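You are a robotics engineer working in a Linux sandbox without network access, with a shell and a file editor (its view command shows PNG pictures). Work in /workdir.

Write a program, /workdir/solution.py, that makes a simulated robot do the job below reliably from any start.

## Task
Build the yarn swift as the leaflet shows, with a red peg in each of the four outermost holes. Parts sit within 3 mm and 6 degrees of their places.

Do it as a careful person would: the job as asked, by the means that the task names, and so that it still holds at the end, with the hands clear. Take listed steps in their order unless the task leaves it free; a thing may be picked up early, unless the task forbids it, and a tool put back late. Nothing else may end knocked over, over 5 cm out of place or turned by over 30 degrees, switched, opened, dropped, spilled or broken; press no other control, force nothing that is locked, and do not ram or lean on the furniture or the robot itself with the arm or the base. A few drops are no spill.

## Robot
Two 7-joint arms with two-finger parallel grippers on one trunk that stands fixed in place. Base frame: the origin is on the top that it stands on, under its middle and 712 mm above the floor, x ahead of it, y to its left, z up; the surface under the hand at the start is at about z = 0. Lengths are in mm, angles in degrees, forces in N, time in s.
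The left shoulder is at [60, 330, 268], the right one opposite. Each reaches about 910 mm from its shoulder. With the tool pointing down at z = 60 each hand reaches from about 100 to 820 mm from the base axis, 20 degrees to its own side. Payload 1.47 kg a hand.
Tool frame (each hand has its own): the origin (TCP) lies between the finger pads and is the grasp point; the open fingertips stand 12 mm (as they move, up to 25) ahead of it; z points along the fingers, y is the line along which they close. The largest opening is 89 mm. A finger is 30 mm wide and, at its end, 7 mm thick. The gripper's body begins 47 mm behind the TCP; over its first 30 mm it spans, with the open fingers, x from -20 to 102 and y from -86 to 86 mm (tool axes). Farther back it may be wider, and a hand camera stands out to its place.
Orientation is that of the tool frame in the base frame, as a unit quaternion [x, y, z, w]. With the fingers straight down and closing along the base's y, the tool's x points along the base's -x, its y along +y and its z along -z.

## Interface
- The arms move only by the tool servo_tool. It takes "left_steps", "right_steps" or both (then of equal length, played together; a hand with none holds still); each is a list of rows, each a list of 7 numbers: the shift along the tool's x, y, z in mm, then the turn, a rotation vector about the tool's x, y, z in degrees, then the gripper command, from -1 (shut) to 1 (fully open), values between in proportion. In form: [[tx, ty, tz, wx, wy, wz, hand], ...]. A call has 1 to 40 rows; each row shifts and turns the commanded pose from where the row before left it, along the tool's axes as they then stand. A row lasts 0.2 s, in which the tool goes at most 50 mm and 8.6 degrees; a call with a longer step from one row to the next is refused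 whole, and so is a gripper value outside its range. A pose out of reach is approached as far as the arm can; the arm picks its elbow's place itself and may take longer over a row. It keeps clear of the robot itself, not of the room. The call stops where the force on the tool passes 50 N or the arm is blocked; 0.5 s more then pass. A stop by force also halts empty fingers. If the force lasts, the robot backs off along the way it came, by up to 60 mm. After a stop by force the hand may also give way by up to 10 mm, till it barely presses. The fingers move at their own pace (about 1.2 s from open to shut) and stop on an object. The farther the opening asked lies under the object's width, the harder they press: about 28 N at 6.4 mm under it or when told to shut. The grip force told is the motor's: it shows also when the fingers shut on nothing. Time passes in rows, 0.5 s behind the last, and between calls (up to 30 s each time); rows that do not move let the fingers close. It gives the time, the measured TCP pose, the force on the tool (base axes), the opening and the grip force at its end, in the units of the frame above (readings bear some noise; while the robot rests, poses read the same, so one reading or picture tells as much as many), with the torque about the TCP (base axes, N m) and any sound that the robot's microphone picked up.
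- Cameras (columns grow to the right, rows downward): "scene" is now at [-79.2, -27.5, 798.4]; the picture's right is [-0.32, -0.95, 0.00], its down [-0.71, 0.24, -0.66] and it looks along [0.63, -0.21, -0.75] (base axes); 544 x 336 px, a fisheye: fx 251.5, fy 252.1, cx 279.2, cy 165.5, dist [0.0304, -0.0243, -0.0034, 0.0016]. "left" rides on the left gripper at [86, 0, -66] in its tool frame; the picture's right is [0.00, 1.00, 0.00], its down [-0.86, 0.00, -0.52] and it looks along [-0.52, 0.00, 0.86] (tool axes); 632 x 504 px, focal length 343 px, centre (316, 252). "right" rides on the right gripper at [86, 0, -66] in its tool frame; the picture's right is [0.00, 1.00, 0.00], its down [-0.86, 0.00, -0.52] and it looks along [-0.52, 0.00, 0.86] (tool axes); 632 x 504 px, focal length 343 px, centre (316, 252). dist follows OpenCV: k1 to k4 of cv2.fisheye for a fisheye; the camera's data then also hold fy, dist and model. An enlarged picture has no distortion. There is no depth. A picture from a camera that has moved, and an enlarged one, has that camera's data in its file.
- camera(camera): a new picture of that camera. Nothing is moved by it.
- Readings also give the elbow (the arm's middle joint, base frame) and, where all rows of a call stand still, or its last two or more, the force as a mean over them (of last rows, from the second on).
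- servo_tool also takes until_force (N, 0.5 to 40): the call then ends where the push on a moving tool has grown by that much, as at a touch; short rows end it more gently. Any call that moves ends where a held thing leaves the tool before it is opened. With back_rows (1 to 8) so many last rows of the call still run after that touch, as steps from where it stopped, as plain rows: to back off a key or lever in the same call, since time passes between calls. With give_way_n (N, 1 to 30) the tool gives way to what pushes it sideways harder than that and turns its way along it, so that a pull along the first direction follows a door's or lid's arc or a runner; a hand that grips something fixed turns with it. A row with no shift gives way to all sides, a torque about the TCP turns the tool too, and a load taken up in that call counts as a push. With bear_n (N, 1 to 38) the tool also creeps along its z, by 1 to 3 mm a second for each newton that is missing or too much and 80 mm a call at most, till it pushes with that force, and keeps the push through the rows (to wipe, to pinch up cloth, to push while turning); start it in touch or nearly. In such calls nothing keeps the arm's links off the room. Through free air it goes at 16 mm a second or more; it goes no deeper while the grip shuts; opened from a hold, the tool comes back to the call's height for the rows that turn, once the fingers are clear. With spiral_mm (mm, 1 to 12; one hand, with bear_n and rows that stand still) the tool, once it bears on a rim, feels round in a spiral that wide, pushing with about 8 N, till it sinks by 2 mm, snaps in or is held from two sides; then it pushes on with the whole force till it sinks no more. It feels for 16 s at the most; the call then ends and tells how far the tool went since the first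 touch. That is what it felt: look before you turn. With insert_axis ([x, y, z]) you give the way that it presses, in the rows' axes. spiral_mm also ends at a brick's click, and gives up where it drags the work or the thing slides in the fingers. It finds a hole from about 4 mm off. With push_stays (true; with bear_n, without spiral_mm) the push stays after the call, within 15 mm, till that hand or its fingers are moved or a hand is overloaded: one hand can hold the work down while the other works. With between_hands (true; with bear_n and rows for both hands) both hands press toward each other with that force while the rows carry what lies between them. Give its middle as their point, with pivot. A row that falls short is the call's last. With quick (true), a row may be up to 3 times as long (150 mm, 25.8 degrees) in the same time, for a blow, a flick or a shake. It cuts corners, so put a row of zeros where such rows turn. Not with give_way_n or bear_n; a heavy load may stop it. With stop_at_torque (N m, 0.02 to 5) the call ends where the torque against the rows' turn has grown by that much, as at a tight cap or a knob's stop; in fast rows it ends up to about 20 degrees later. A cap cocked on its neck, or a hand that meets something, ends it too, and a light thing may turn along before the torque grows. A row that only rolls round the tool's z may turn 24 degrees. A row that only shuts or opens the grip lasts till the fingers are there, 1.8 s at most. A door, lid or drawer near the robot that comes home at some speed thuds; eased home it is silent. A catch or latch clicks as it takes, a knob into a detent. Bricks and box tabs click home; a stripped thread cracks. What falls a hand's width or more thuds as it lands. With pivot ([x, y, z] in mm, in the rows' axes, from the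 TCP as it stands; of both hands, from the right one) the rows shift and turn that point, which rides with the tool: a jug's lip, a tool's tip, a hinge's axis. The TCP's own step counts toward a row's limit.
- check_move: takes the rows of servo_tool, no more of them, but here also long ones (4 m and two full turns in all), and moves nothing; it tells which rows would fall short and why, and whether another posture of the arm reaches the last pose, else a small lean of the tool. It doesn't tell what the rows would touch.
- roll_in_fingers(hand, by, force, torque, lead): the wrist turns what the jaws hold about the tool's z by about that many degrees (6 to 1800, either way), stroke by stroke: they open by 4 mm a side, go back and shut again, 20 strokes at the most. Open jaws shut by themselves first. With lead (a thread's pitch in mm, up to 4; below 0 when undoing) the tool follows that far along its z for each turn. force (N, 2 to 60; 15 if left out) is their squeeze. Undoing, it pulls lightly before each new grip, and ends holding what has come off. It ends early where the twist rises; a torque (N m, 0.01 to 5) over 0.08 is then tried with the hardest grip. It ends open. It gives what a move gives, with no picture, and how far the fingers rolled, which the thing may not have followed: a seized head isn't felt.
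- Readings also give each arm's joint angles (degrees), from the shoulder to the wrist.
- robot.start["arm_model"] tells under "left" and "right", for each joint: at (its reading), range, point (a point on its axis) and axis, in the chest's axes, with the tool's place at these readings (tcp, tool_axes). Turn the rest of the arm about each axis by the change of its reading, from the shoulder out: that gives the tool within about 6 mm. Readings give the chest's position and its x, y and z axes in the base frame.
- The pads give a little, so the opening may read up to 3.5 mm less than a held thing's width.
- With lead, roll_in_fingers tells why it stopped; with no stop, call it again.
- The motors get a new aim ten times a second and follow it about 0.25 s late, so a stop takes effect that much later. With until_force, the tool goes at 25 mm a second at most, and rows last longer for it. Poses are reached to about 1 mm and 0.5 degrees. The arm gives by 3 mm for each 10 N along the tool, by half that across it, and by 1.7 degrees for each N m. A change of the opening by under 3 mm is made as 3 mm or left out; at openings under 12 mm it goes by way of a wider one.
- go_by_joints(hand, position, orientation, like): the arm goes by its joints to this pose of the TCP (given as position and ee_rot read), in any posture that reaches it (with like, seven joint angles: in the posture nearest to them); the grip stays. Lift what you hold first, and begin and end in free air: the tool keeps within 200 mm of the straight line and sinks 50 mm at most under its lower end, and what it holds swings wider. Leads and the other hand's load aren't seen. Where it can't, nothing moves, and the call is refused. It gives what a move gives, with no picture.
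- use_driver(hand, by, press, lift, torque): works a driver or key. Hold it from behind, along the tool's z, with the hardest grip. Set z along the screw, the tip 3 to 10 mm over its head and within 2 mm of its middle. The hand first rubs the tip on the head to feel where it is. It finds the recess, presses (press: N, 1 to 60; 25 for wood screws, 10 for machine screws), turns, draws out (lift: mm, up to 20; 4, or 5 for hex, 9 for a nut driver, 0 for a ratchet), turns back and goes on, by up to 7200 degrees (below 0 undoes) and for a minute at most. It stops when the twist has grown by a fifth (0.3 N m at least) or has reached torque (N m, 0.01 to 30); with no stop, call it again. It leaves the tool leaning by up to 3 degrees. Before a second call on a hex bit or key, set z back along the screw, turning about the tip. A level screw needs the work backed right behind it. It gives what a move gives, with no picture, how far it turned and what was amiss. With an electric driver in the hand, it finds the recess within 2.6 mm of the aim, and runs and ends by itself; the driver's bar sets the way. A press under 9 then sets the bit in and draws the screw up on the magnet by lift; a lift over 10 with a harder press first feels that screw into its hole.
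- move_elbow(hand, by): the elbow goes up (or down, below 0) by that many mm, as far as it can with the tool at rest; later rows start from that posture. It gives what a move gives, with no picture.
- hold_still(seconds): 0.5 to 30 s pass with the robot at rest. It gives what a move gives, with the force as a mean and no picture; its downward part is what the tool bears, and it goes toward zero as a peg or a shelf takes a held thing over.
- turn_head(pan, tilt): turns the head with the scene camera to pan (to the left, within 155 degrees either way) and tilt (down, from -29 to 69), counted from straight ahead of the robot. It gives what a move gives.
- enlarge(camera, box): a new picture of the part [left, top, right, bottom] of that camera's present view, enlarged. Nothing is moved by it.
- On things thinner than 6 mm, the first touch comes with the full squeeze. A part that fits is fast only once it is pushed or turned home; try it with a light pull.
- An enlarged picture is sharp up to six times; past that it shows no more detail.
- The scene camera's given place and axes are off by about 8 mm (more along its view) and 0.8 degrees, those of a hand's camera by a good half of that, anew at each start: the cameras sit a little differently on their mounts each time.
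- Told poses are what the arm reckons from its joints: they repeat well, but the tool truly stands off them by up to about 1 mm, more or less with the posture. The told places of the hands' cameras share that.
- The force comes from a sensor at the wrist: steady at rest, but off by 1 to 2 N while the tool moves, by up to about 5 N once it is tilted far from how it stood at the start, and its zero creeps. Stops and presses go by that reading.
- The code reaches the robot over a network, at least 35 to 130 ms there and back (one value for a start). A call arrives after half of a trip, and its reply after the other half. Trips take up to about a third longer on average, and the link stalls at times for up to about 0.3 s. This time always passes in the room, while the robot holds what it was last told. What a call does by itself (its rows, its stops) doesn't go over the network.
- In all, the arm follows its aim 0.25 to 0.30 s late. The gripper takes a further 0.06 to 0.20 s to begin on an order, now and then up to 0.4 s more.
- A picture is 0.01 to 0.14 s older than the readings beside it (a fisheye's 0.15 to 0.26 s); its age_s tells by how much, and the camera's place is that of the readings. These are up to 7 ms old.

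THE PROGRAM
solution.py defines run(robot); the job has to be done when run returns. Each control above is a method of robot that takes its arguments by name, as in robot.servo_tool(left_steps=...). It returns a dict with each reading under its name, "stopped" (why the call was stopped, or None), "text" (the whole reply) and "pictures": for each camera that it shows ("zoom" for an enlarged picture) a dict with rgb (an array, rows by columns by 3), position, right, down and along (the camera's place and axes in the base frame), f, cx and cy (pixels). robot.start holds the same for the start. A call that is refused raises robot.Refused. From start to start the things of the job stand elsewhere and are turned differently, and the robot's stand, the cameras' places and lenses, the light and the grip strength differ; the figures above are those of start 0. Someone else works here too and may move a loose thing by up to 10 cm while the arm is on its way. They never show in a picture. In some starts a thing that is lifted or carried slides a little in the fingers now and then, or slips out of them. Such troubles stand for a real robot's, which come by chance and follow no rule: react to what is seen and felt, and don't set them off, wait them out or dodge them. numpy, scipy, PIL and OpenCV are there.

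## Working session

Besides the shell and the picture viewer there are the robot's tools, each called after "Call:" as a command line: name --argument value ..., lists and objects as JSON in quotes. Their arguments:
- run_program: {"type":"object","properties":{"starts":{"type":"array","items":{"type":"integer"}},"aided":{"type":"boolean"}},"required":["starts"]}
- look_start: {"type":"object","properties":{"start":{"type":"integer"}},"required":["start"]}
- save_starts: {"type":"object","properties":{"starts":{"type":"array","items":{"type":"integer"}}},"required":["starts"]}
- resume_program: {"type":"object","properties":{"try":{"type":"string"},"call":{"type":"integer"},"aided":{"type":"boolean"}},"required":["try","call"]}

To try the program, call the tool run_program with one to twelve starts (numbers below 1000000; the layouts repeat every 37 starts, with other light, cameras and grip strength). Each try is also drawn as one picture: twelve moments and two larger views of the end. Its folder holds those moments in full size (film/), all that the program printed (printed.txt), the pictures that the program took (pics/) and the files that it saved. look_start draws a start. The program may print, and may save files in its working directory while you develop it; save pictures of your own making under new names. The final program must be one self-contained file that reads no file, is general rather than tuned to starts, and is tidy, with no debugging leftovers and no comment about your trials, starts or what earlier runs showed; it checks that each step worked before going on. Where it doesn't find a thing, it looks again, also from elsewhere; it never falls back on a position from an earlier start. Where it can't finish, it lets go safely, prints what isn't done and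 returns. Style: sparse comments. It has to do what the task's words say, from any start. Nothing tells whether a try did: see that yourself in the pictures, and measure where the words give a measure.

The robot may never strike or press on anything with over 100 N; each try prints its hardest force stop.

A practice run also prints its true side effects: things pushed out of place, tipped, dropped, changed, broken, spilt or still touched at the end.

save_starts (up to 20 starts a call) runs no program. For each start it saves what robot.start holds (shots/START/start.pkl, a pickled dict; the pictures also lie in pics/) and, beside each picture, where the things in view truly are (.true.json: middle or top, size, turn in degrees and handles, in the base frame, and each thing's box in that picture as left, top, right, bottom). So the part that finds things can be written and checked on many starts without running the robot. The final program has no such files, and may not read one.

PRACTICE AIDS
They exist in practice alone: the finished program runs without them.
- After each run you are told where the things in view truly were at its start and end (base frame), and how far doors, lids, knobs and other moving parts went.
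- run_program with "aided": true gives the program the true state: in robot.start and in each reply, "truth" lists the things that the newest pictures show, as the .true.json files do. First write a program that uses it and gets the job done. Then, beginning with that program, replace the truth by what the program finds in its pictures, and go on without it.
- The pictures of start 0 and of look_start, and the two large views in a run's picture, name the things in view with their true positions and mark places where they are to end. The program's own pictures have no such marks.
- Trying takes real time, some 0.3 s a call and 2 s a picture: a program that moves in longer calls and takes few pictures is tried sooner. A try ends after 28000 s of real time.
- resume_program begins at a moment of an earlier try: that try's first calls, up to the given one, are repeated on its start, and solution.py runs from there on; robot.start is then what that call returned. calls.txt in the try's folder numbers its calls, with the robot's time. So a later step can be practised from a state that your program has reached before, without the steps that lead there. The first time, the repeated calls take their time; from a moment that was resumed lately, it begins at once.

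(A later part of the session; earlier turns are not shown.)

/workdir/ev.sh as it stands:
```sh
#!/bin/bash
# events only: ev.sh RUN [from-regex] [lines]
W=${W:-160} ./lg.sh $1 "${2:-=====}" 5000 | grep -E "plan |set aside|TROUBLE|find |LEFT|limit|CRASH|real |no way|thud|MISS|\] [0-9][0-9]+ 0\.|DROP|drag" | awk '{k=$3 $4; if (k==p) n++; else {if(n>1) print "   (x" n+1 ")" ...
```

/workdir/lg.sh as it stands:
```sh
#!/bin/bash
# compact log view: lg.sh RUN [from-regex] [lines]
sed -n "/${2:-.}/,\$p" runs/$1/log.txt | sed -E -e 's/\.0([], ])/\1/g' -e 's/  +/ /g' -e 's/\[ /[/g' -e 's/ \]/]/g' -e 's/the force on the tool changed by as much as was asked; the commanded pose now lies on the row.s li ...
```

Call:
run_program --starts '[70,77,78,79,80,81,82,83,85,86,87,88]' --aided true

```text
start 70: the program ran to its end; ended at 584 s after 419 calls; force stops 0; side effects: none; picture: runs/048_start70/film.png
truly, at the start (base frame, mm): swift cross foot middle [337.0, -48.0, 18.0], turned -79.0 degrees; swift collar middle [224.0, -179.0, 17.0], turned 41.0 degrees; plain swift arm middle [150.0, -155.0, 15.0], turned -90.0 degrees; teal swift arm middle [150.0, -545.0, 15.0], turned -90.0 degrees; swift peg middle [255.0, -580.0, 53.0], turned -90.0 degrees; swift peg middle [255.0, -665.0, 53.0], turned -90.0 degrees; swift peg middle [345.0, -580.0, 53.0], turned -90.0 degrees; swift peg middle [345.0, -665.0, 53.0], turned -90.0 degrees; felt pen middle [612.0, -124.0, 298.0], turned 56.0 degrees; jute pouch middle [635.0, -93.0, 310.0], turned -90.0 degrees; sealed crayon case middle [625.0, 137.0, 422.0], turned -90.0 degrees; twine roll middle [624.0, -333.0, 322.0], turned -90.0 degrees; twine roll middle [624.0, -333.0, 246.0], turned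 -90.0 degrees; yarn swift leaflet middle [510.0, -350.0, 133.0], turned -90.0 degrees; twine roll middle [624.0, -397.0, 322.0], turned -90.0 degrees; big clear tub middle [624.0, -397.0, 296.0], turned -90.0 degrees
truly, at the end (base frame, mm): swift cross foot middle [286.0, -350.0, 18.0], turned -180.0 degrees; swift spindle middle [285.0, -350.0, 54.0], turned -149.0 degrees; swift collar middle [285.0, -350.0, 41.0], turned -7.0 degrees; plain swift arm middle [285.0, -350.0, 61.0], turned 135.0 degrees; teal swift arm middle [285.0, -350.0, 61.0], turned 45.0 degrees; swift peg middle [401.0, -234.0, 101.0], turned -15.0 degrees; swift peg middle [402.0, -466.0, 101.0], turned -42.0 degrees; swift peg middle [169.0, -467.0, 101.0], turned -105.0 degrees; swift peg middle [168.0, -234.0, 101.0], turned 8.0 degrees; coloured pencil middle [610.0, -701.0, 308.0], turned -133.0 degrees; coloured pencil middle [610.0, -720.0, 308.0], turned -146.0 degrees; coloured pencil middle [617.0, -670.0, 307.0], turned 117.0 degrees; coloured pencil middle [616.0, -728.0, 307.0], turned -155.0 degrees; paper towel roll middle [590.0, 433.0, 302.0], turned 90.0 degrees; jute pouch middle [635.0, -692.0, 310.0], turned -90.0 degrees; coloured pencil middle [654.0, -683.0, 310.0], turned -10.0 degrees
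truly, parts that move: left socket flap turns from 0 (shut) to 95 (open) degrees: -0 at the start, -0 to -0 on the way, -0 at the end
Looking again: stopped in row 5 (right hand): the held thing left the tool; the commanded pose is now the measured one
Looking again: stopped in row 15 (right hand): the held thing left the tool; the commanded pose is now the measured one
The yarn swift is built.

start 77: the program ran to its end; ended at 556 s after 390 calls; force stops 0; side effects: none; picture: runs/048_start77/film.png
truly, at the start (base frame, mm): swift cross foot middle [409.0, -17.0, 18.0], turned 111.0 degrees; swift spindle middle [255.0, -50.0, 50.0], turned -90.0 degrees; swift collar middle [325.0, -165.0, 17.0], turned -20.0 degrees; plain swift arm middle [150.0, -155.0, 15.0], turned -90.0 degrees; teal swift arm middle [130.0, -595.0, 15.0], turned 111.0 degrees; swift peg middle [255.0, -580.0, 53.0], turned -90.0 degrees; swift peg middle [255.0, -665.0, 53.0], turned -90.0 degrees; swift peg middle [345.0, -580.0, 53.0], turned -90.0 degrees; swift peg middle [345.0, -665.0, 53.0], turned -90.0 degrees; felt pen middle [612.0, -95.0, 302.0], turned 50.0 degrees; felt pen middle [612.0, -124.0, 298.0], turned 56.0 degrees; jute pouch middle [635.0, -93.0, 310.0], turned -90.0 degrees; sealed crayon case middle [625.0, 136.0, 422.0], turned -90.0 degrees; twine roll middle [623.0, -333.0, 246.0], turned -90.0 degrees; yarn swift leaflet middle [510.0, -350.0, 133.0], turned -90.0 degrees; twine roll middle [623.0, -333.0, 322.0], turned -90.0 degrees
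truly, at the end (base frame, mm): swift cross foot middle [285.0, -350.0, 18.0], turned 0.0 degrees; swift spindle middle [285.0, -350.0, 54.0], turned -149.0 degrees; swift collar middle [285.0, -350.0, 41.0], turned -64.0 degrees; plain swift arm middle [286.0, -350.0, 61.0], turned 135.0 degrees; teal swift arm middle [286.0, -350.0, 61.0], turned -135.0 degrees; swift peg middle [403.0, -233.0, 99.0], turned -4.0 degrees; swift peg middle [403.0, -466.0, 101.0], turned -44.0 degrees; swift peg middle [169.0, -234.0, 101.0], turned 15.0 degrees; coloured pencil middle [610.0, -701.0, 308.0], turned -133.0 degrees; coloured pencil middle [610.0, -721.0, 308.0], turned -146.0 degrees; coloured pencil middle [617.0, -671.0, 307.0], turned 117.0 degrees; coloured pencil middle [616.0, -728.0, 307.0], turned -155.0 degrees; paper towel roll middle [590.0, 433.0, 302.0], turned 90.0 degrees; coloured pencil middle [623.0, -714.0, 305.0], turned 143.0 degrees; jute pouch middle [635.0, -692.0, 310.0], turned -90.0 degrees; coloured pencil middle [654.0, -683.0, 310.0], turned -10.0 degrees
truly, parts that move: left socket flap turns from 0 (shut) to 95 (open) degrees: -0 at the start, -0 to -0 on the way, -0 at the end
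Looking again: stopped in row 10 (right hand): the held thing left the tool; the commanded pose is now the measured one
The yarn swift is built.

start 78: the program ran to its end; ended at 505 s after 360 calls; force stops 0; side effects: none; picture: runs/048_start78/film.png
truly, at the start (base frame, mm): swift cross foot middle [365.0, -90.0, 18.0], turned -90.0 degrees; swift collar middle [303.0, 4.0, 17.0], turned 150.0 degrees; plain swift arm middle [150.0, -155.0, 15.0], turned -90.0 degrees; teal swift arm middle [150.0, -545.0, 15.0], turned -90.0 degrees; swift peg middle [255.0, -580.0, 53.0], turned -90.0 degrees; swift peg middle [255.0, -665.0, 53.0], turned -90.0 degrees; swift peg middle [345.0, -580.0, 53.0], turned -90.0 degrees; swift peg middle [345.0, -665.0, 53.0], turned -90.0 degrees; felt pen middle [612.0, -124.0, 298.0], turned 56.0 degrees; jute pouch middle [635.0, -93.0, 310.0], turned -90.0 degrees; sealed crayon case middle [625.0, 136.0, 422.0], turned -90.0 degrees; twine roll middle [623.0, -333.0, 246.0], turned -90.0 degrees; yarn swift leaflet middle [510.0, -350.0, 133.0], turned -90.0 degrees; twine roll middle [623.0, -333.0, 322.0], turned -90.0 degrees; twine roll middle [623.0, -397.0, 246.0], turned -90.0 degrees; big clear tub middle [623.0, -397.0, 296.0], turned -90.0 degrees
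truly, at the end (base frame, mm): swift cross foot middle [285.0, -350.0, 18.0], turned -180.0 degrees; swift spindle middle [285.0, -350.0, 54.0], turned -148.0 degrees; swift collar middle [285.0, -349.0, 41.0], turned 86.0 degrees; plain swift arm middle [285.0, -350.0, 61.0], turned 135.0 degrees; teal swift arm middle [285.0, -350.0, 61.0], turned 45.0 degrees; swift peg middle [402.0, -233.0, 101.0], turned -15.0 degrees; swift peg middle [402.0, -466.0, 101.0], turned -45.0 degrees; swift peg middle [169.0, -467.0, 101.0], turned -105.0 degrees; swift peg middle [169.0, -234.0, 101.0], turned 0.0 degrees; coloured pencil middle [610.0, -701.0, 308.0], turned -133.0 degrees; coloured pencil middle [617.0, -671.0, 307.0], turned 117.0 degrees; coloured pencil middle [616.0, -728.0, 307.0], turned -155.0 degrees; paper towel roll middle [590.0, 433.0, 302.0], turned 90.0 degrees; jute pouch middle [635.0, -692.0, 310.0], turned -90.0 degrees; coloured pencil middle [654.0, -683.0, 310.0], turned -10.0 degrees; felt pen middle [611.0, -882.0, 305.0], turned -52.0 degrees
truly, parts that move: left socket flap turns from 0 (shut) to 95 (open) degrees: -0 at the start, -0 to -0 on the way, -0 at the end
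The yarn swift is built.

start 79: the program ran to its end; ended at 473 s after 346 calls; force stops 0; side effects: none; picture: runs/048_start79/film.png
truly, at the start (base frame, mm): swift cross foot middle [351.0, -316.0, 18.0], turned -87.0 degrees; swift collar middle [336.0, -27.0, 17.0], turned 8.0 degrees; plain swift arm middle [129.0, -62.0, 15.0], turned 83.0 degrees; teal swift arm middle [149.0, -589.0, 15.0], turned 73.0 degrees; swift peg middle [255.0, -580.0, 53.0], turned -90.0 degrees; swift peg middle [255.0, -665.0, 53.0], turned -90.0 degrees; swift peg middle [345.0, -580.0, 53.0], turned -90.0 degrees; swift peg middle [345.0, -665.0, 53.0], turned -90.0 degrees; felt pen middle [612.0, -124.0, 298.0], turned 56.0 degrees; jute pouch middle [635.0, -93.0, 310.0], turned -90.0 degrees; sealed crayon case middle [625.0, 136.0, 422.0], turned -90.0 degrees; twine roll middle [623.0, -333.0, 322.0], turned -90.0 degrees; twine roll middle [623.0, -333.0, 246.0], turned -90.0 degrees; twine roll middle [623.0, -397.0, 322.0], turned -90.0 degrees; big tub lid middle [623.0, -397.0, 394.0], turned -90.0 degrees; big clear tub middle [623.0, -397.0, 296.0], turned -90.0 degrees
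truly, at the end (base frame, mm): swift cross foot middle [285.0, -350.0, 18.0], turned 0.0 degrees; swift spindle middle [285.0, -350.0, 54.0], turned -150.0 degrees; swift collar middle [285.0, -351.0, 41.0], turned -50.0 degrees; plain swift arm middle [285.0, -350.0, 61.0], turned -45.0 degrees; teal swift arm middle [285.0, -350.0, 61.0], turned -135.0 degrees; swift peg middle [402.0, -233.0, 101.0], turned -15.0 degrees; swift peg middle [402.0, -467.0, 101.0], turned -44.0 degrees; swift peg middle [169.0, -467.0, 101.0], turned -105.0 degrees; swift peg middle [169.0, -234.0, 101.0], turned 0.0 degrees; coloured pencil middle [610.0, -701.0, 308.0], turned -133.0 degrees; coloured pencil middle [610.0, -721.0, 308.0], turned -146.0 degrees; coloured pencil middle [617.0, -671.0, 307.0], turned 117.0 degrees; coloured pencil middle [616.0, -728.0, 307.0], turned -155.0 degrees; paper towel roll middle [590.0, 433.0, 302.0], turned 90.0 degrees; coloured pencil middle [623.0, -714.0, 305.0], turned 143.0 degrees; jute pouch middle [635.0, -692.0, 310.0], turned -90.0 degrees
truly, parts that move: left socket flap turns from 0 (shut) to 95 (open) degrees: -0 at the start, -0 to -0 on the way, -0 at the end
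The yarn swift is built.

start 80: the program ran to its end; ended at 846 s after 606 calls; force stops 0; side effects: none; picture: runs/048_start80/film.png
truly, at the start (base frame, mm): swift cross foot middle [365.0, -90.0, 18.0], turned -90.0 degrees; swift collar middle [261.0, -5.0, 17.0], turned 109.0 degrees; plain swift arm middle [161.0, -194.0, 15.0], turned 87.0 degrees; teal swift arm middle [162.0, -587.0, 15.0], turned 75.0 degrees; swift peg middle [255.0, -580.0, 53.0], turned -90.0 degrees; swift peg middle [255.0, -665.0, 53.0], turned -90.0 degrees; swift peg middle [345.0, -580.0, 53.0], turned -90.0 degrees; swift peg middle [345.0, -665.0, 53.0], turned -90.0 degrees; felt pen middle [612.0, -124.0, 298.0], turned 56.0 degrees; felt pen middle [629.0, -113.0, 295.0], turned -165.0 degrees; jute pouch middle [635.0, -93.0, 310.0], turned -90.0 degrees; sealed crayon case middle [625.0, 136.0, 422.0], turned -90.0 degrees; twine roll middle [623.0, -333.0, 322.0], turned -90.0 degrees; twine roll middle [623.0, -333.0, 246.0], turned -90.0 degrees; yarn swift leaflet middle [510.0, -350.0, 133.0], turned -90.0 degrees; big clear tub middle [623.0, -397.0, 296.0], turned -90.0 degrees
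truly, at the end (base frame, mm): swift cross foot middle [284.0, -350.0, 18.0], turned -180.0 degrees; swift spindle middle [284.0, -349.0, 54.0], turned -150.0 degrees; swift collar middle [284.0, -350.0, 41.0], turned 43.0 degrees; plain swift arm middle [284.0, -349.0, 61.0], turned -44.0 degrees; teal swift arm middle [284.0, -349.0, 61.0], turned -135.0 degrees; swift peg middle [22.0, -1335.0, 10.0], turned -47.0 degrees; swift peg middle [168.0, -466.0, 101.0], turned -75.0 degrees; swift peg middle [400.0, -232.0, 101.0], turned -1.0 degrees; swift peg middle [402.0, -465.0, 101.0], turned -60.0 degrees; felt pen middle [613.0, -64.0, 298.0], turned -100.0 degrees; paper towel roll middle [590.0, 433.0, 302.0], turned 90.0 degrees; jute pouch middle [635.0, -93.0, 310.0], turned -90.0 degrees; twine roll middle [623.0, -333.0, 322.0], turned -90.0 degrees; twine roll middle [623.0, -333.0, 246.0], turned -90.0 degrees; sealed crayon case middle [625.0, 136.0, 422.0], turned -90.0 degrees; yarn swift leaflet middle [510.0, -350.0, 133.0], turned -90.0 degrees
truly, parts that move: left socket flap turns from 0 (shut) to 95 (open) degrees: -0 at the start, -0 to -0 on the way, -0 at the end
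Looking again: stopped in row 10 (right hand): the held thing left the tool; the commanded pose is now the measured one
Looking again: stopped in row 7 (right hand): the held thing left the tool; the commanded pose is now the measured one
Looking again: stopped in row 9 (right hand): the held thing left the tool; the commanded pose is now the measured one
Not done: peg.

start 81: the program ran to its end; ended at 526 s after 363 calls; force stops 0; side effects: none; picture: runs/048_start81/film.png
truly, at the start (base frame, mm): swift cross foot middle [397.0, -55.0, 17.0], turned 5.0 degrees; swift spindle middle [255.0, -50.0, 50.0], turned -90.0 degrees; swift collar middle [351.0, -416.0, 17.0], turned -152.0 degrees; plain swift arm middle [154.0, -99.0, 15.0], turned 98.0 degrees; teal swift arm middle [126.0, -648.0, 15.0], turned -107.0 degrees; swift peg middle [255.0, -580.0, 53.0], turned -90.0 degrees; swift peg middle [255.0, -665.0, 53.0], turned -90.0 degrees; swift peg middle [345.0, -580.0, 53.0], turned -90.0 degrees; swift peg middle [345.0, -665.0, 53.0], turned -90.0 degrees; felt pen middle [612.0, -124.0, 298.0], turned 56.0 degrees; jute pouch middle [635.0, -93.0, 310.0], turned -90.0 degrees; sealed crayon case middle [625.0, 137.0, 422.0], turned -90.0 degrees; twine roll middle [624.0, -333.0, 322.0], turned -90.0 degrees; twine roll middle [624.0, -333.0, 246.0], turned -90.0 degrees; yarn swift leaflet middle [510.0, -350.0, 133.0], turned -90.0 degrees; big clear tub middle [624.0, -397.0, 296.0], turned -90.0 degrees
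truly, at the end (base frame, mm): swift cross foot middle [285.0, -350.0, 18.0], turned 0.0 degrees; swift spindle middle [285.0, -350.0, 54.0], turned -147.0 degrees; swift collar middle [285.0, -350.0, 41.0], turned -136.0 degrees; plain swift arm middle [285.0, -350.0, 61.0], turned -45.0 degrees; teal swift arm middle [285.0, -350.0, 61.0], turned 45.0 degrees; swift peg middle [403.0, -233.0, 101.0], turned -15.0 degrees; swift peg middle [402.0, -467.0, 101.0], turned -45.0 degrees; swift peg middle [168.0, -467.0, 101.0], turned -105.0 degrees; swift peg middle [169.0, -234.0, 101.0], turned 0.0 degrees; coloured pencil middle [610.0, -701.0, 308.0], turned -133.0 degrees; coloured pencil middle [610.0, -720.0, 308.0], turned -146.0 degrees; coloured pencil middle [617.0, -670.0, 307.0], turned 117.0 degrees; coloured pencil middle [616.0, -728.0, 307.0], turned -155.0 degrees; paper towel roll middle [590.0, 433.0, 302.0], turned 90.0 degrees; jute pouch middle [635.0, -692.0, 310.0], turned -90.0 degrees; coloured pencil middle [654.0, -683.0, 310.0], turned -10.0 degrees
truly, parts that move: left socket flap turns from 0 (shut) to 95 (open) degrees: -0 at the start, -0 to -0 on the way, -0 at the end
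The yarn swift is built.

start 82: the program ran to its end; ended at 832 s after 586 calls; force stops 0; side effects: none; picture: runs/048_start82/film.png
truly, at the start (base frame, mm): swift cross foot middle [362.0, -12.0, 18.0], turned 96.0 degrees; swift collar middle [208.0, -365.0, 17.0], turned -13.0 degrees; plain swift arm middle [150.0, -105.0, 15.0], turned -90.0 degrees; teal swift arm middle [131.0, -577.0, 15.0], turned -116.0 degrees; swift peg middle [255.0, -530.0, 53.0], turned -90.0 degrees; swift peg middle [255.0, -615.0, 53.0], turned -90.0 degrees; swift peg middle [345.0, -530.0, 53.0], turned -90.0 degrees; swift peg middle [345.0, -615.0, 53.0], turned -90.0 degrees; felt pen middle [612.0, -74.0, 298.0], turned 56.0 degrees; felt pen middle [629.0, -63.0, 295.0], turned -165.0 degrees; jute pouch middle [635.0, -43.0, 310.0], turned -90.0 degrees; sealed crayon case middle [625.0, 186.0, 422.0], turned -90.0 degrees; twine roll middle [623.0, -283.0, 322.0], turned -90.0 degrees; twine roll middle [623.0, -283.0, 246.0], turned -90.0 degrees; yarn swift leaflet middle [510.0, -300.0, 133.0], turned -90.0 degrees; big clear tub middle [623.0, -347.0, 296.0], turned -90.0 degrees
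truly, at the end (base frame, mm): swift cross foot middle [285.0, -300.0, 18.0], turned 0.0 degrees; swift spindle middle [285.0, -300.0, 54.0], turned 108.0 degrees; swift collar middle [285.0, -300.0, 41.0], turned 12.0 degrees; plain swift arm middle [285.0, -300.0, 61.0], turned 135.0 degrees; teal swift arm middle [285.0, -300.0, 61.0], turned 45.0 degrees; swift peg middle [401.0, -183.0, 101.0], turned -15.0 degrees; swift peg middle [402.0, -416.0, 101.0], turned -41.0 degrees; swift peg middle [168.0, -417.0, 101.0], turned -90.0 degrees; swift peg middle [169.0, -184.0, 101.0], turned 15.0 degrees; coloured pencil middle [610.0, -651.0, 308.0], turned -133.0 degrees; coloured pencil middle [610.0, -671.0, 308.0], turned -146.0 degrees; coloured pencil middle [617.0, -621.0, 307.0], turned 117.0 degrees; coloured pencil middle [616.0, -678.0, 307.0], turned -155.0 degrees; paper towel roll middle [590.0, 483.0, 302.0], turned 90.0 degrees; jute pouch middle [635.0, -642.0, 310.0], turned -90.0 degrees; coloured pencil middle [654.0, -633.0, 310.0], turned -10.0 degrees
truly, parts that move: left socket flap turns from 0 (shut) to 95 (open) degrees: -0 at the start, -0 to -0 on the way, -0 at the end
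Looking again: stopped in row 7 (right hand): the held thing left the tool; the commanded pose is now the measured one
Looking again: stopped in row 7 (right hand): the held thing left the tool; the commanded pose is now the measured one
Looking again: stopped in row 6 (right hand): the held thing left the tool; the commanded pose is now the measured one
Looking again: the spindle sits too far askew in the fingers
Looking again: the spindle lies the other way up
The yarn swift is built.

start 83: the program ran to its end; ended at 678 s after 480 calls; force stops 0; side effects: none; picture: runs/048_start83/film.png
truly, at the start (base frame, mm): swift cross foot middle [377.0, -281.0, 18.0], turned -91.0 degrees; swift spindle middle [255.0, -50.0, 50.0], turned -90.0 degrees; swift collar middle [244.0, -180.0, 17.0], turned -84.0 degrees; plain swift arm middle [150.0, -155.0, 15.0], turned -90.0 degrees; teal swift arm middle [138.0, -644.0, 15.0], turned 73.0 degrees; swift peg middle [255.0, -580.0, 53.0], turned -90.0 degrees; swift peg middle [255.0, -665.0, 53.0], turned -90.0 degrees; swift peg middle [345.0, -580.0, 53.0], turned -90.0 degrees; swift peg middle [345.0, -665.0, 53.0], turned -90.0 degrees; felt pen middle [613.0, -64.0, 298.0], turned -100.0 degrees; felt pen middle [612.0, -80.0, 302.0], turned -99.0 degrees; felt pen middle [612.0, -95.0, 302.0], turned 50.0 degrees; felt pen middle [625.0, -99.0, 298.0], turned -103.0 degrees; felt pen middle [612.0, -124.0, 298.0], turned 56.0 degrees; jute pouch middle [635.0, -93.0, 310.0], turned -90.0 degrees; felt pen middle [629.0, -113.0, 295.0], turned -165.0 degrees
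truly, at the end (base frame, mm): swift cross foot middle [285.0, -350.0, 18.0], turned -180.0 degrees; swift spindle middle [285.0, -350.0, 54.0], turned -144.0 degrees; swift collar middle [285.0, -350.0, 41.0], turned -116.0 degrees; plain swift arm middle [286.0, -350.0, 61.0], turned 135.0 degrees; teal swift arm middle [286.0, -350.0, 61.0], turned -135.0 degrees; swift peg middle [403.0, -233.0, 99.0], turned -15.0 degrees; swift peg middle [403.0, -467.0, 101.0], turned -45.0 degrees; swift peg middle [169.0, -233.0, 101.0], turned 1.0 degrees; coloured pencil middle [610.0, -701.0, 308.0], turned -133.0 degrees; coloured pencil middle [617.0, -671.0, 307.0], turned 117.0 degrees; paper towel roll middle [590.0, 433.0, 302.0], turned 90.0 degrees; coloured pencil middle [616.0, -728.0, 307.0], turned -155.0 degrees; coloured pencil middle [623.0, -714.0, 305.0], turned 143.0 degrees; jute pouch middle [635.0, -692.0, 310.0], turned -90.0 degrees; coloured pencil middle [654.0, -683.0, 310.0], turned -10.0 degrees; felt pen middle [611.0, -882.0, 305.0], turned -52.0 degrees
truly, parts that move: left socket flap turns from 0 (shut) to 95 (open) degrees: -0 at the start, -0 to -0 on the way, -0 at the end
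Looking again: stopped in row 15 (right hand): the held thing left the tool; the commanded pose is now the measured one
Looking again: the spindle isn't where it was seen
Looking again: the fingers didn't shut on what they were to take
The yarn swift is built.

start 85: the program ran to its end; ended at 503 s after 350 calls; force stops 0; side effects: none; picture: runs/048_start85/film.png
truly, at the start (base frame, mm): swift cross foot middle [387.0, 44.0, 18.0], turned -167.0 degrees; swift spindle middle [255.0, 50.0, 50.0], turned -90.0 degrees; swift collar middle [341.0, -76.0, 17.0], turned -164.0 degrees; plain swift arm middle [150.0, -55.0, 15.0], turned -90.0 degrees; teal swift arm middle [127.0, -572.0, 15.0], turned -71.0 degrees; swift peg middle [255.0, -480.0, 53.0], turned -90.0 degrees; swift peg middle [255.0, -565.0, 53.0], turned -90.0 degrees; swift peg middle [345.0, -565.0, 53.0], turned -90.0 degrees; jute pouch middle [635.0, 7.0, 310.0], turned -90.0 degrees; twine roll middle [623.0, -233.0, 322.0], turned -90.0 degrees; twine roll middle [623.0, -233.0, 246.0], turned -90.0 degrees; twine roll middle [623.0, -297.0, 322.0], turned -90.0 degrees; big clear tub middle [623.0, -297.0, 296.0], turned -90.0 degrees; yarn swift leaflet middle [510.0, -250.0, 133.0], turned -90.0 degrees; twine roll middle [623.0, -297.0, 246.0], turned -90.0 degrees; sealed crayon case middle [625.0, 236.0, 422.0], turned -90.0 degrees
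truly, at the end (base frame, mm): swift cross foot middle [285.0, -250.0, 18.0], turned 180.0 degrees; swift spindle middle [286.0, -250.0, 54.0], turned -135.0 degrees; swift collar middle [286.0, -250.0, 41.0], turned 174.0 degrees; plain swift arm middle [285.0, -249.0, 61.0], turned 135.0 degrees; teal swift arm middle [286.0, -249.0, 61.0], turned 45.0 degrees; swift peg middle [403.0, -133.0, 101.0], turned -30.0 degrees; swift peg middle [169.0, -132.0, 101.0], turned 9.0 degrees; swift peg middle [401.0, -366.0, 101.0], turned -61.0 degrees; felt pen middle [612.0, 5.0, 302.0], turned 50.0 degrees; felt pen middle [612.0, -24.0, 298.0], turned 56.0 degrees; jute pouch middle [635.0, 7.0, 310.0], turned -90.0 degrees; paper towel roll middle [590.0, 533.0, 302.0], turned 90.0 degrees; sealed crayon case middle [625.0, 236.0, 422.0], turned -90.0 degrees; twine roll middle [623.0, -233.0, 246.0], turned -90.0 degrees; left socket flap middle [579.0, 500.0, 4.0], turned to -0.0 degrees (shut 0.0, open 95.0); yarn swift leaflet middle [510.0, -250.0, 133.0], turned -90.0 degrees
truly, parts that move: left socket flap turns from 0 (shut) to 95 (open) degrees: -0 at the start, -0 to -0 on the way, -0 at the end
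The yarn swift is built.

start 86: the program ran to its end; ended at 644 s after 449 calls; force stops 0; side effects: none; picture: runs/048_start86/film.png
truly, at the start (base frame, mm): swift cross foot middle [365.0, 110.0, 18.0], turned -90.0 degrees; swift spindle middle [255.0, 150.0, 50.0], turned -90.0 degrees; swift collar middle [205.0, 167.0, 17.0], turned 67.0 degrees; plain swift arm middle [150.0, 45.0, 15.0], turned -90.0 degrees; teal swift arm middle [209.0, -173.0, 15.0], turned -91.0 degrees; swift peg middle [255.0, -380.0, 53.0], turned -90.0 degrees; swift peg middle [255.0, -465.0, 53.0], turned -90.0 degrees; swift peg middle [345.0, -380.0, 53.0], turned -90.0 degrees; swift peg middle [345.0, -465.0, 53.0], turned -90.0 degrees; twine roll middle [624.0, -133.0, 322.0], turned -90.0 degrees; twine roll middle [624.0, -133.0, 246.0], turned -90.0 degrees; twine roll middle [624.0, -197.0, 322.0], turned -90.0 degrees; big clear tub middle [624.0, -197.0, 296.0], turned -90.0 degrees; yarn swift leaflet middle [510.0, -150.0, 133.0], turned -90.0 degrees; twine roll middle [624.0, -197.0, 246.0], turned -90.0 degrees; felt pen middle [612.0, 120.0, 302.0], turned -99.0 degrees
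truly, at the end (base frame, mm): swift cross foot middle [285.0, -150.0, 18.0], turned -180.0 degrees; swift spindle middle [285.0, -150.0, 54.0], turned -122.0 degrees; swift collar middle [284.0, -150.0, 41.0], turned 32.0 degrees; plain swift arm middle [285.0, -150.0, 61.0], turned 135.0 degrees; teal swift arm middle [285.0, -150.0, 61.0], turned -135.0 degrees; swift peg middle [402.0, -34.0, 101.0], turned -34.0 degrees; swift peg middle [168.0, -32.0, 101.0], turned 16.0 degrees; swift peg middle [168.0, -266.0, 101.0], turned -45.0 degrees; swift peg middle [401.0, -267.0, 101.0], turned -61.0 degrees; felt pen middle [613.0, 136.0, 298.0], turned -100.0 degrees; felt pen middle [612.0, 120.0, 302.0], turned -99.0 degrees; felt pen middle [612.0, 105.0, 302.0], turned 50.0 degrees; felt pen middle [612.0, 76.0, 298.0], turned 56.0 degrees; felt pen middle [629.0, 87.0, 295.0], turned -165.0 degrees; jute pouch middle [635.0, 107.0, 310.0], turned -90.0 degrees; sealed crayon case middle [625.0, 337.0, 422.0], turned -90.0 degrees
Looking again: stopped in row 8 (right hand): the held thing left the tool; the commanded pose is now the measured one
Looking again: stopped in row 4 (right hand): the held thing left the tool; the commanded pose is now the measured one
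The yarn swift is built.

start 87: the program ran to its end; ended at 502 s after 355 calls; force stops 0; side effects: none; picture: runs/048_start87/film.png
truly, at the start (base frame, mm): swift cross foot middle [320.0, -83.0, 18.0], turned 93.0 degrees; swift spindle middle [255.0, -50.0, 50.0], turned -90.0 degrees; swift collar middle [386.0, -19.0, 17.0], turned -132.0 degrees; plain swift arm middle [150.0, -155.0, 15.0], turned -90.0 degrees; teal swift arm middle [150.0, -545.0, 15.0], turned -90.0 degrees; swift peg middle [255.0, -580.0, 53.0], turned -90.0 degrees; swift peg middle [255.0, -665.0, 53.0], turned -90.0 degrees; swift peg middle [345.0, -580.0, 53.0], turned -90.0 degrees; swift peg middle [345.0, -665.0, 53.0], turned -90.0 degrees; felt pen middle [612.0, -95.0, 302.0], turned 50.0 degrees; felt pen middle [612.0, -124.0, 298.0], turned 56.0 degrees; felt pen middle [625.0, -99.0, 298.0], turned -103.0 degrees; felt pen middle [629.0, -113.0, 295.0], turned -165.0 degrees; jute pouch middle [635.0, -93.0, 310.0], turned -90.0 degrees; sealed crayon case middle [625.0, 136.0, 422.0], turned -90.0 degrees; twine roll middle [623.0, -333.0, 322.0], turned -90.0 degrees
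truly, at the end (base frame, mm): swift cross foot middle [285.0, -350.0, 18.0], turned 0.0 degrees; swift spindle middle [286.0, -349.0, 54.0], turned -147.0 degrees; swift collar middle [285.0, -349.0, 41.0], turned -180.0 degrees; plain swift arm middle [286.0, -350.0, 61.0], turned 135.0 degrees; teal swift arm middle [286.0, -349.0, 61.0], turned 45.0 degrees; swift peg middle [403.0, -233.0, 101.0], turned -15.0 degrees; swift peg middle [404.0, -465.0, 101.0], turned -44.0 degrees; swift peg middle [170.0, -466.0, 101.0], turned -105.0 degrees; swift peg middle [169.0, -234.0, 101.0], turned 1.0 degrees; coloured pencil middle [610.0, -701.0, 308.0], turned -133.0 degrees; coloured pencil middle [617.0, -671.0, 307.0], turned 117.0 degrees; coloured pencil middle [616.0, -728.0, 307.0], turned -155.0 degrees; paper towel roll middle [590.0, 433.0, 302.0], turned 90.0 degrees; jute pouch middle [635.0, -692.0, 310.0], turned -90.0 degrees; coloured pencil middle [654.0, -683.0, 310.0], turned -10.0 degrees; felt pen middle [611.0, -882.0, 305.0], turned -52.0 degrees
truly, parts that move: left socket flap turns from 0 (shut) to 95 (open) degrees: -0 at the start, -0 to -0 on the way, -0 at the end
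The yarn swift is built.

start 88: the program ran to its end; ended at 579 s after 401 calls; force stops 0; side effects: none; picture: runs/048_start88/film.png
truly, at the start (base frame, mm): swift cross foot middle [340.0, 3.0, 18.0], turned -101.0 degrees; swift collar middle [117.0, -246.0, 15.0], turned -169.0 degrees; plain swift arm middle [148.0, 30.0, 15.0], turned -104.0 degrees; teal swift arm middle [173.0, -544.0, 15.0], turned 92.0 degrees; swift peg middle [255.0, -480.0, 53.0], turned -90.0 degrees; swift peg middle [255.0, -565.0, 53.0], turned -90.0 degrees; swift peg middle [345.0, -565.0, 53.0], turned -90.0 degrees; jute pouch middle [635.0, 7.0, 310.0], turned -90.0 degrees; twine roll middle [624.0, -233.0, 246.0], turned -90.0 degrees; yarn swift leaflet middle [510.0, -250.0, 133.0], turned -90.0 degrees; twine roll middle [624.0, -233.0, 322.0], turned -90.0 degrees; twine roll middle [624.0, -297.0, 246.0], turned -90.0 degrees; big clear tub middle [624.0, -297.0, 296.0], turned -90.0 degrees; twine roll middle [624.0, -297.0, 322.0], turned -90.0 degrees; big tub lid middle [624.0, -297.0, 394.0], turned -90.0 degrees; swift bottom foot middle [285.0, -250.0, 18.0], turned -90.0 degrees
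truly, at the end (base frame, mm): swift cross foot middle [285.0, -250.0, 18.0], turned 180.0 degrees; swift spindle middle [284.0, -249.0, 54.0], turned -134.0 degrees; swift collar middle [285.0, -250.0, 41.0], turned 148.0 degrees; plain swift arm middle [284.0, -249.0, 61.0], turned 135.0 degrees; teal swift arm middle [284.0, -249.0, 61.0], turned -135.0 degrees; swift peg middle [401.0, -132.0, 101.0], turned -15.0 degrees; swift peg middle [168.0, -132.0, 101.0], turned 15.0 degrees; swift peg middle [400.0, -366.0, 101.0], turned -63.0 degrees; felt pen middle [612.0, 20.0, 302.0], turned -99.0 degrees; felt pen middle [612.0, 5.0, 302.0], turned 50.0 degrees; felt pen middle [612.0, -24.0, 298.0], turned 56.0 degrees; paper towel roll middle [590.0, 533.0, 302.0], turned 90.0 degrees; jute pouch middle [635.0, 7.0, 310.0], turned -90.0 degrees; sealed crayon case middle [625.0, 237.0, 422.0], turned -90.0 degrees; twine roll middle [624.0, -233.0, 322.0], turned -90.0 degrees; twine roll middle [624.0, -233.0, 246.0], turned -90.0 degrees
truly, parts that move: left socket flap turns from 0 (shut) to 95 (open) degrees: -0 at the start, -0 to -0 on the way, -0 at the end
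Looking again: stopped in row 6 (right hand): the held thing left the tool; the commanded pose is now the measured one
The yarn swift is built.
```

```bash
cd /workdir && ls && ./ev.sh 048_start80 | tail -60
```

```text
build.py
dev
ev.sh
lg.sh
mont.py
pics
runs
shots
solution.py
src
src_bak1
src_bak2
src_bak3
src_bak4
src_bak5
src_bak6
src_bak7
src_bak8
start0
tab.py
[29 46] plan cross foot 1.3 0 24 [0. 0. 30.] [42.9 416.2 32. 47.2 -0.5 0.2] [-4.3 268.8 32.6 4.4 -0. -0.] z 107
[61 106] plan spindle 0 0 24 [-0. -0.1 50.] [55.1 341.5 83.9 4.9 0.1 -0.5] [-5.1 224.9 86.7 5.8 -0. -0.] z 134
[84 134] MISS spindle [33 34] 1 0.78 [0.1 -0. -0.2 -0.1 -0.5 -0.] T [284 -350 54] -150.0/0 e[0.9 0.2 0.5]
[90 139] plan collar 0 0 24 [0. 0. 30.] [58.2 382.2 35. 8. -0.6 -0.8] [-4.9 225. 57.5 5.4 -0. -0.] z 110
[125 184] plan plain arm 3.8 0 24 [0. 100. 30.] [59.9 204.9 35.5 27.3 -6.8 13.6] [-10.6 257.7 82.1 -33.8 8.3 12.5] z 225
[157 228] plan teal arm 1.3 0 24 [0. 0. 30.] [-72.8 308. 31.8 -32.6 -0. 0.2] [1.9 251.7 79.2 43.6 -0. -0.] z 222
[186 268] plan peg 0 0 24 [0. 0.1 45.] [-52.1 316.8 86.2 7.1 -0.3 -0.2] [16.1 353.8 134.7 14.3 -0. -0.] z 206
[201 289] .servo_tool r10 LEFT THE TOOL [341.3 -499.6 205.5] [0.1 0.5 0.4] 0.0
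[201 289] TROUBLE r10 LEFT THE TOOL 
[217 306] MISS peg [91 92 93 94] 1 0.05 [-0. -1.4 -0.6 0.7 -1.5 -0.] T [255 -665 53] -90.0/0 e[-0.6 84.3 44.]
[217 306] MISS peg [91 92 93 94] 5 0.14 [233.3 -228.1 1.2 1.4 1.7 -0.] T [400 -491 16] -5.0/89 e[-0.1 29.8 85.8]
[217 306] find peg 14 0.80 T [400 -491 16] -5.0/89 e[0.4 0.6 0.2]
[217 306] no plan peg 3 0 0.0
[217 306] no plan peg 3 1 0.0
   (x3)
[217 306] set aside peg
[217 306] no plan peg 3 40 12.0
[220 341] drag peg [-28.5 383.9 134.4 -151.5 14.3 -26.4] [-30. 0. 0. 0. 0. 0.]
[236 372] MISS peg [95 96 97 98] 1 0.24 [2.9 -1.6 0.8 0.2 -0. -0.9] T [388 -490 16] -2.0/89 e[15.3 -2.2 1.]
[236 372] MISS peg [95 96 97 98] 5 0.19 [233.1 -228.3 1.9 0.9 2.5 0.] T [388 -490 16] -2.0/89 e[11.4 28.4 86.1]
[236 372] find peg 16 0.78 T [388 -490 16] -2.0/89 e[0.8 0.4 0.4]
[244 388] no plan peg 14 0 0.0
[244 388] no plan peg 14 6 0.0
   (x3)
[244 388] set aside peg
[245 388] plan peg 11.8 0 7 [-100. 0. 90.] [-28.2 372.1 39. -64.2 0.7 0.3] [-72.3 310.5 38.9 -17.7 0.8 -0.3] z 129
[273 423] no plan peg 171 0 0.0
[274 423] plan peg 0.8 0 24 [0. 0. 30.] [-69.4 272.3 32.7 -20.8 0.2 0.5] [32.9 227.1 245.5 -7.9 0. -0.] z 63
[289 440] .servo_tool r7 LEFT THE TOOL [217.2 -543.3 95.5] [-0.5 0.4 -0.2] 0.0
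[289 440] TROUBLE r7 LEFT THE TOOL 
[305 460] MISS peg [123 124 125 126] 1 0.20 [-2.8 0.1 1.3 -0.7 0. -0.6] T [170 -576 17] 5.0/89 e[-17.3 -33.9 30.4]
[305 460] MISS peg [123 124 125 126] 5 0.15 [233.4 -228.3 1.8 1.1 1.6 0.] T [170 -576 17] 5.0/89 e[229.7 114.5 85.1]
[305 460] find peg 8 0.85 T [170 -576 17] 5.0/89 e[-0. -0.1 -0.9]
[305 460] no plan peg 126 0 0.0
[306 460] plan peg 4 0 24 [0. 0. 30.] [-62.9 228. 33.2 -18.9 0.7 2.1] [33.8 209.4 245.4 -8.8 -3. 0.5] z 63
[321 488] .servo_tool r9 LEFT THE TOOL [283.8 -454.1 137.6] [-0.5 0.7 0] 0.0
[321 488] TROUBLE r9 LEFT THE TOOL 
[337 507] MISS peg [133 134 135 136] 1 0.22 [0.4 0.1 0.3 -2.2 -0.3 -2.] T [22 -1335 10] -47.0/89 e[149.1 759.7 36.6]
[337 507] MISS peg [133 134 135 136] 5 0.10 [234.4 -227.9 1.7 2.2 0.8 -0.] T [22 -1335 10] -47.0/89 e[378.8 873.9 92.]
[338 507] plan peg 1.7 0 24 [-0. 0.1 45.] [-41.3 378.5 85.4 -3.7 -0.3 -0.4] [16.2 354. 134.3 14.2 0. 0.] z 205
```

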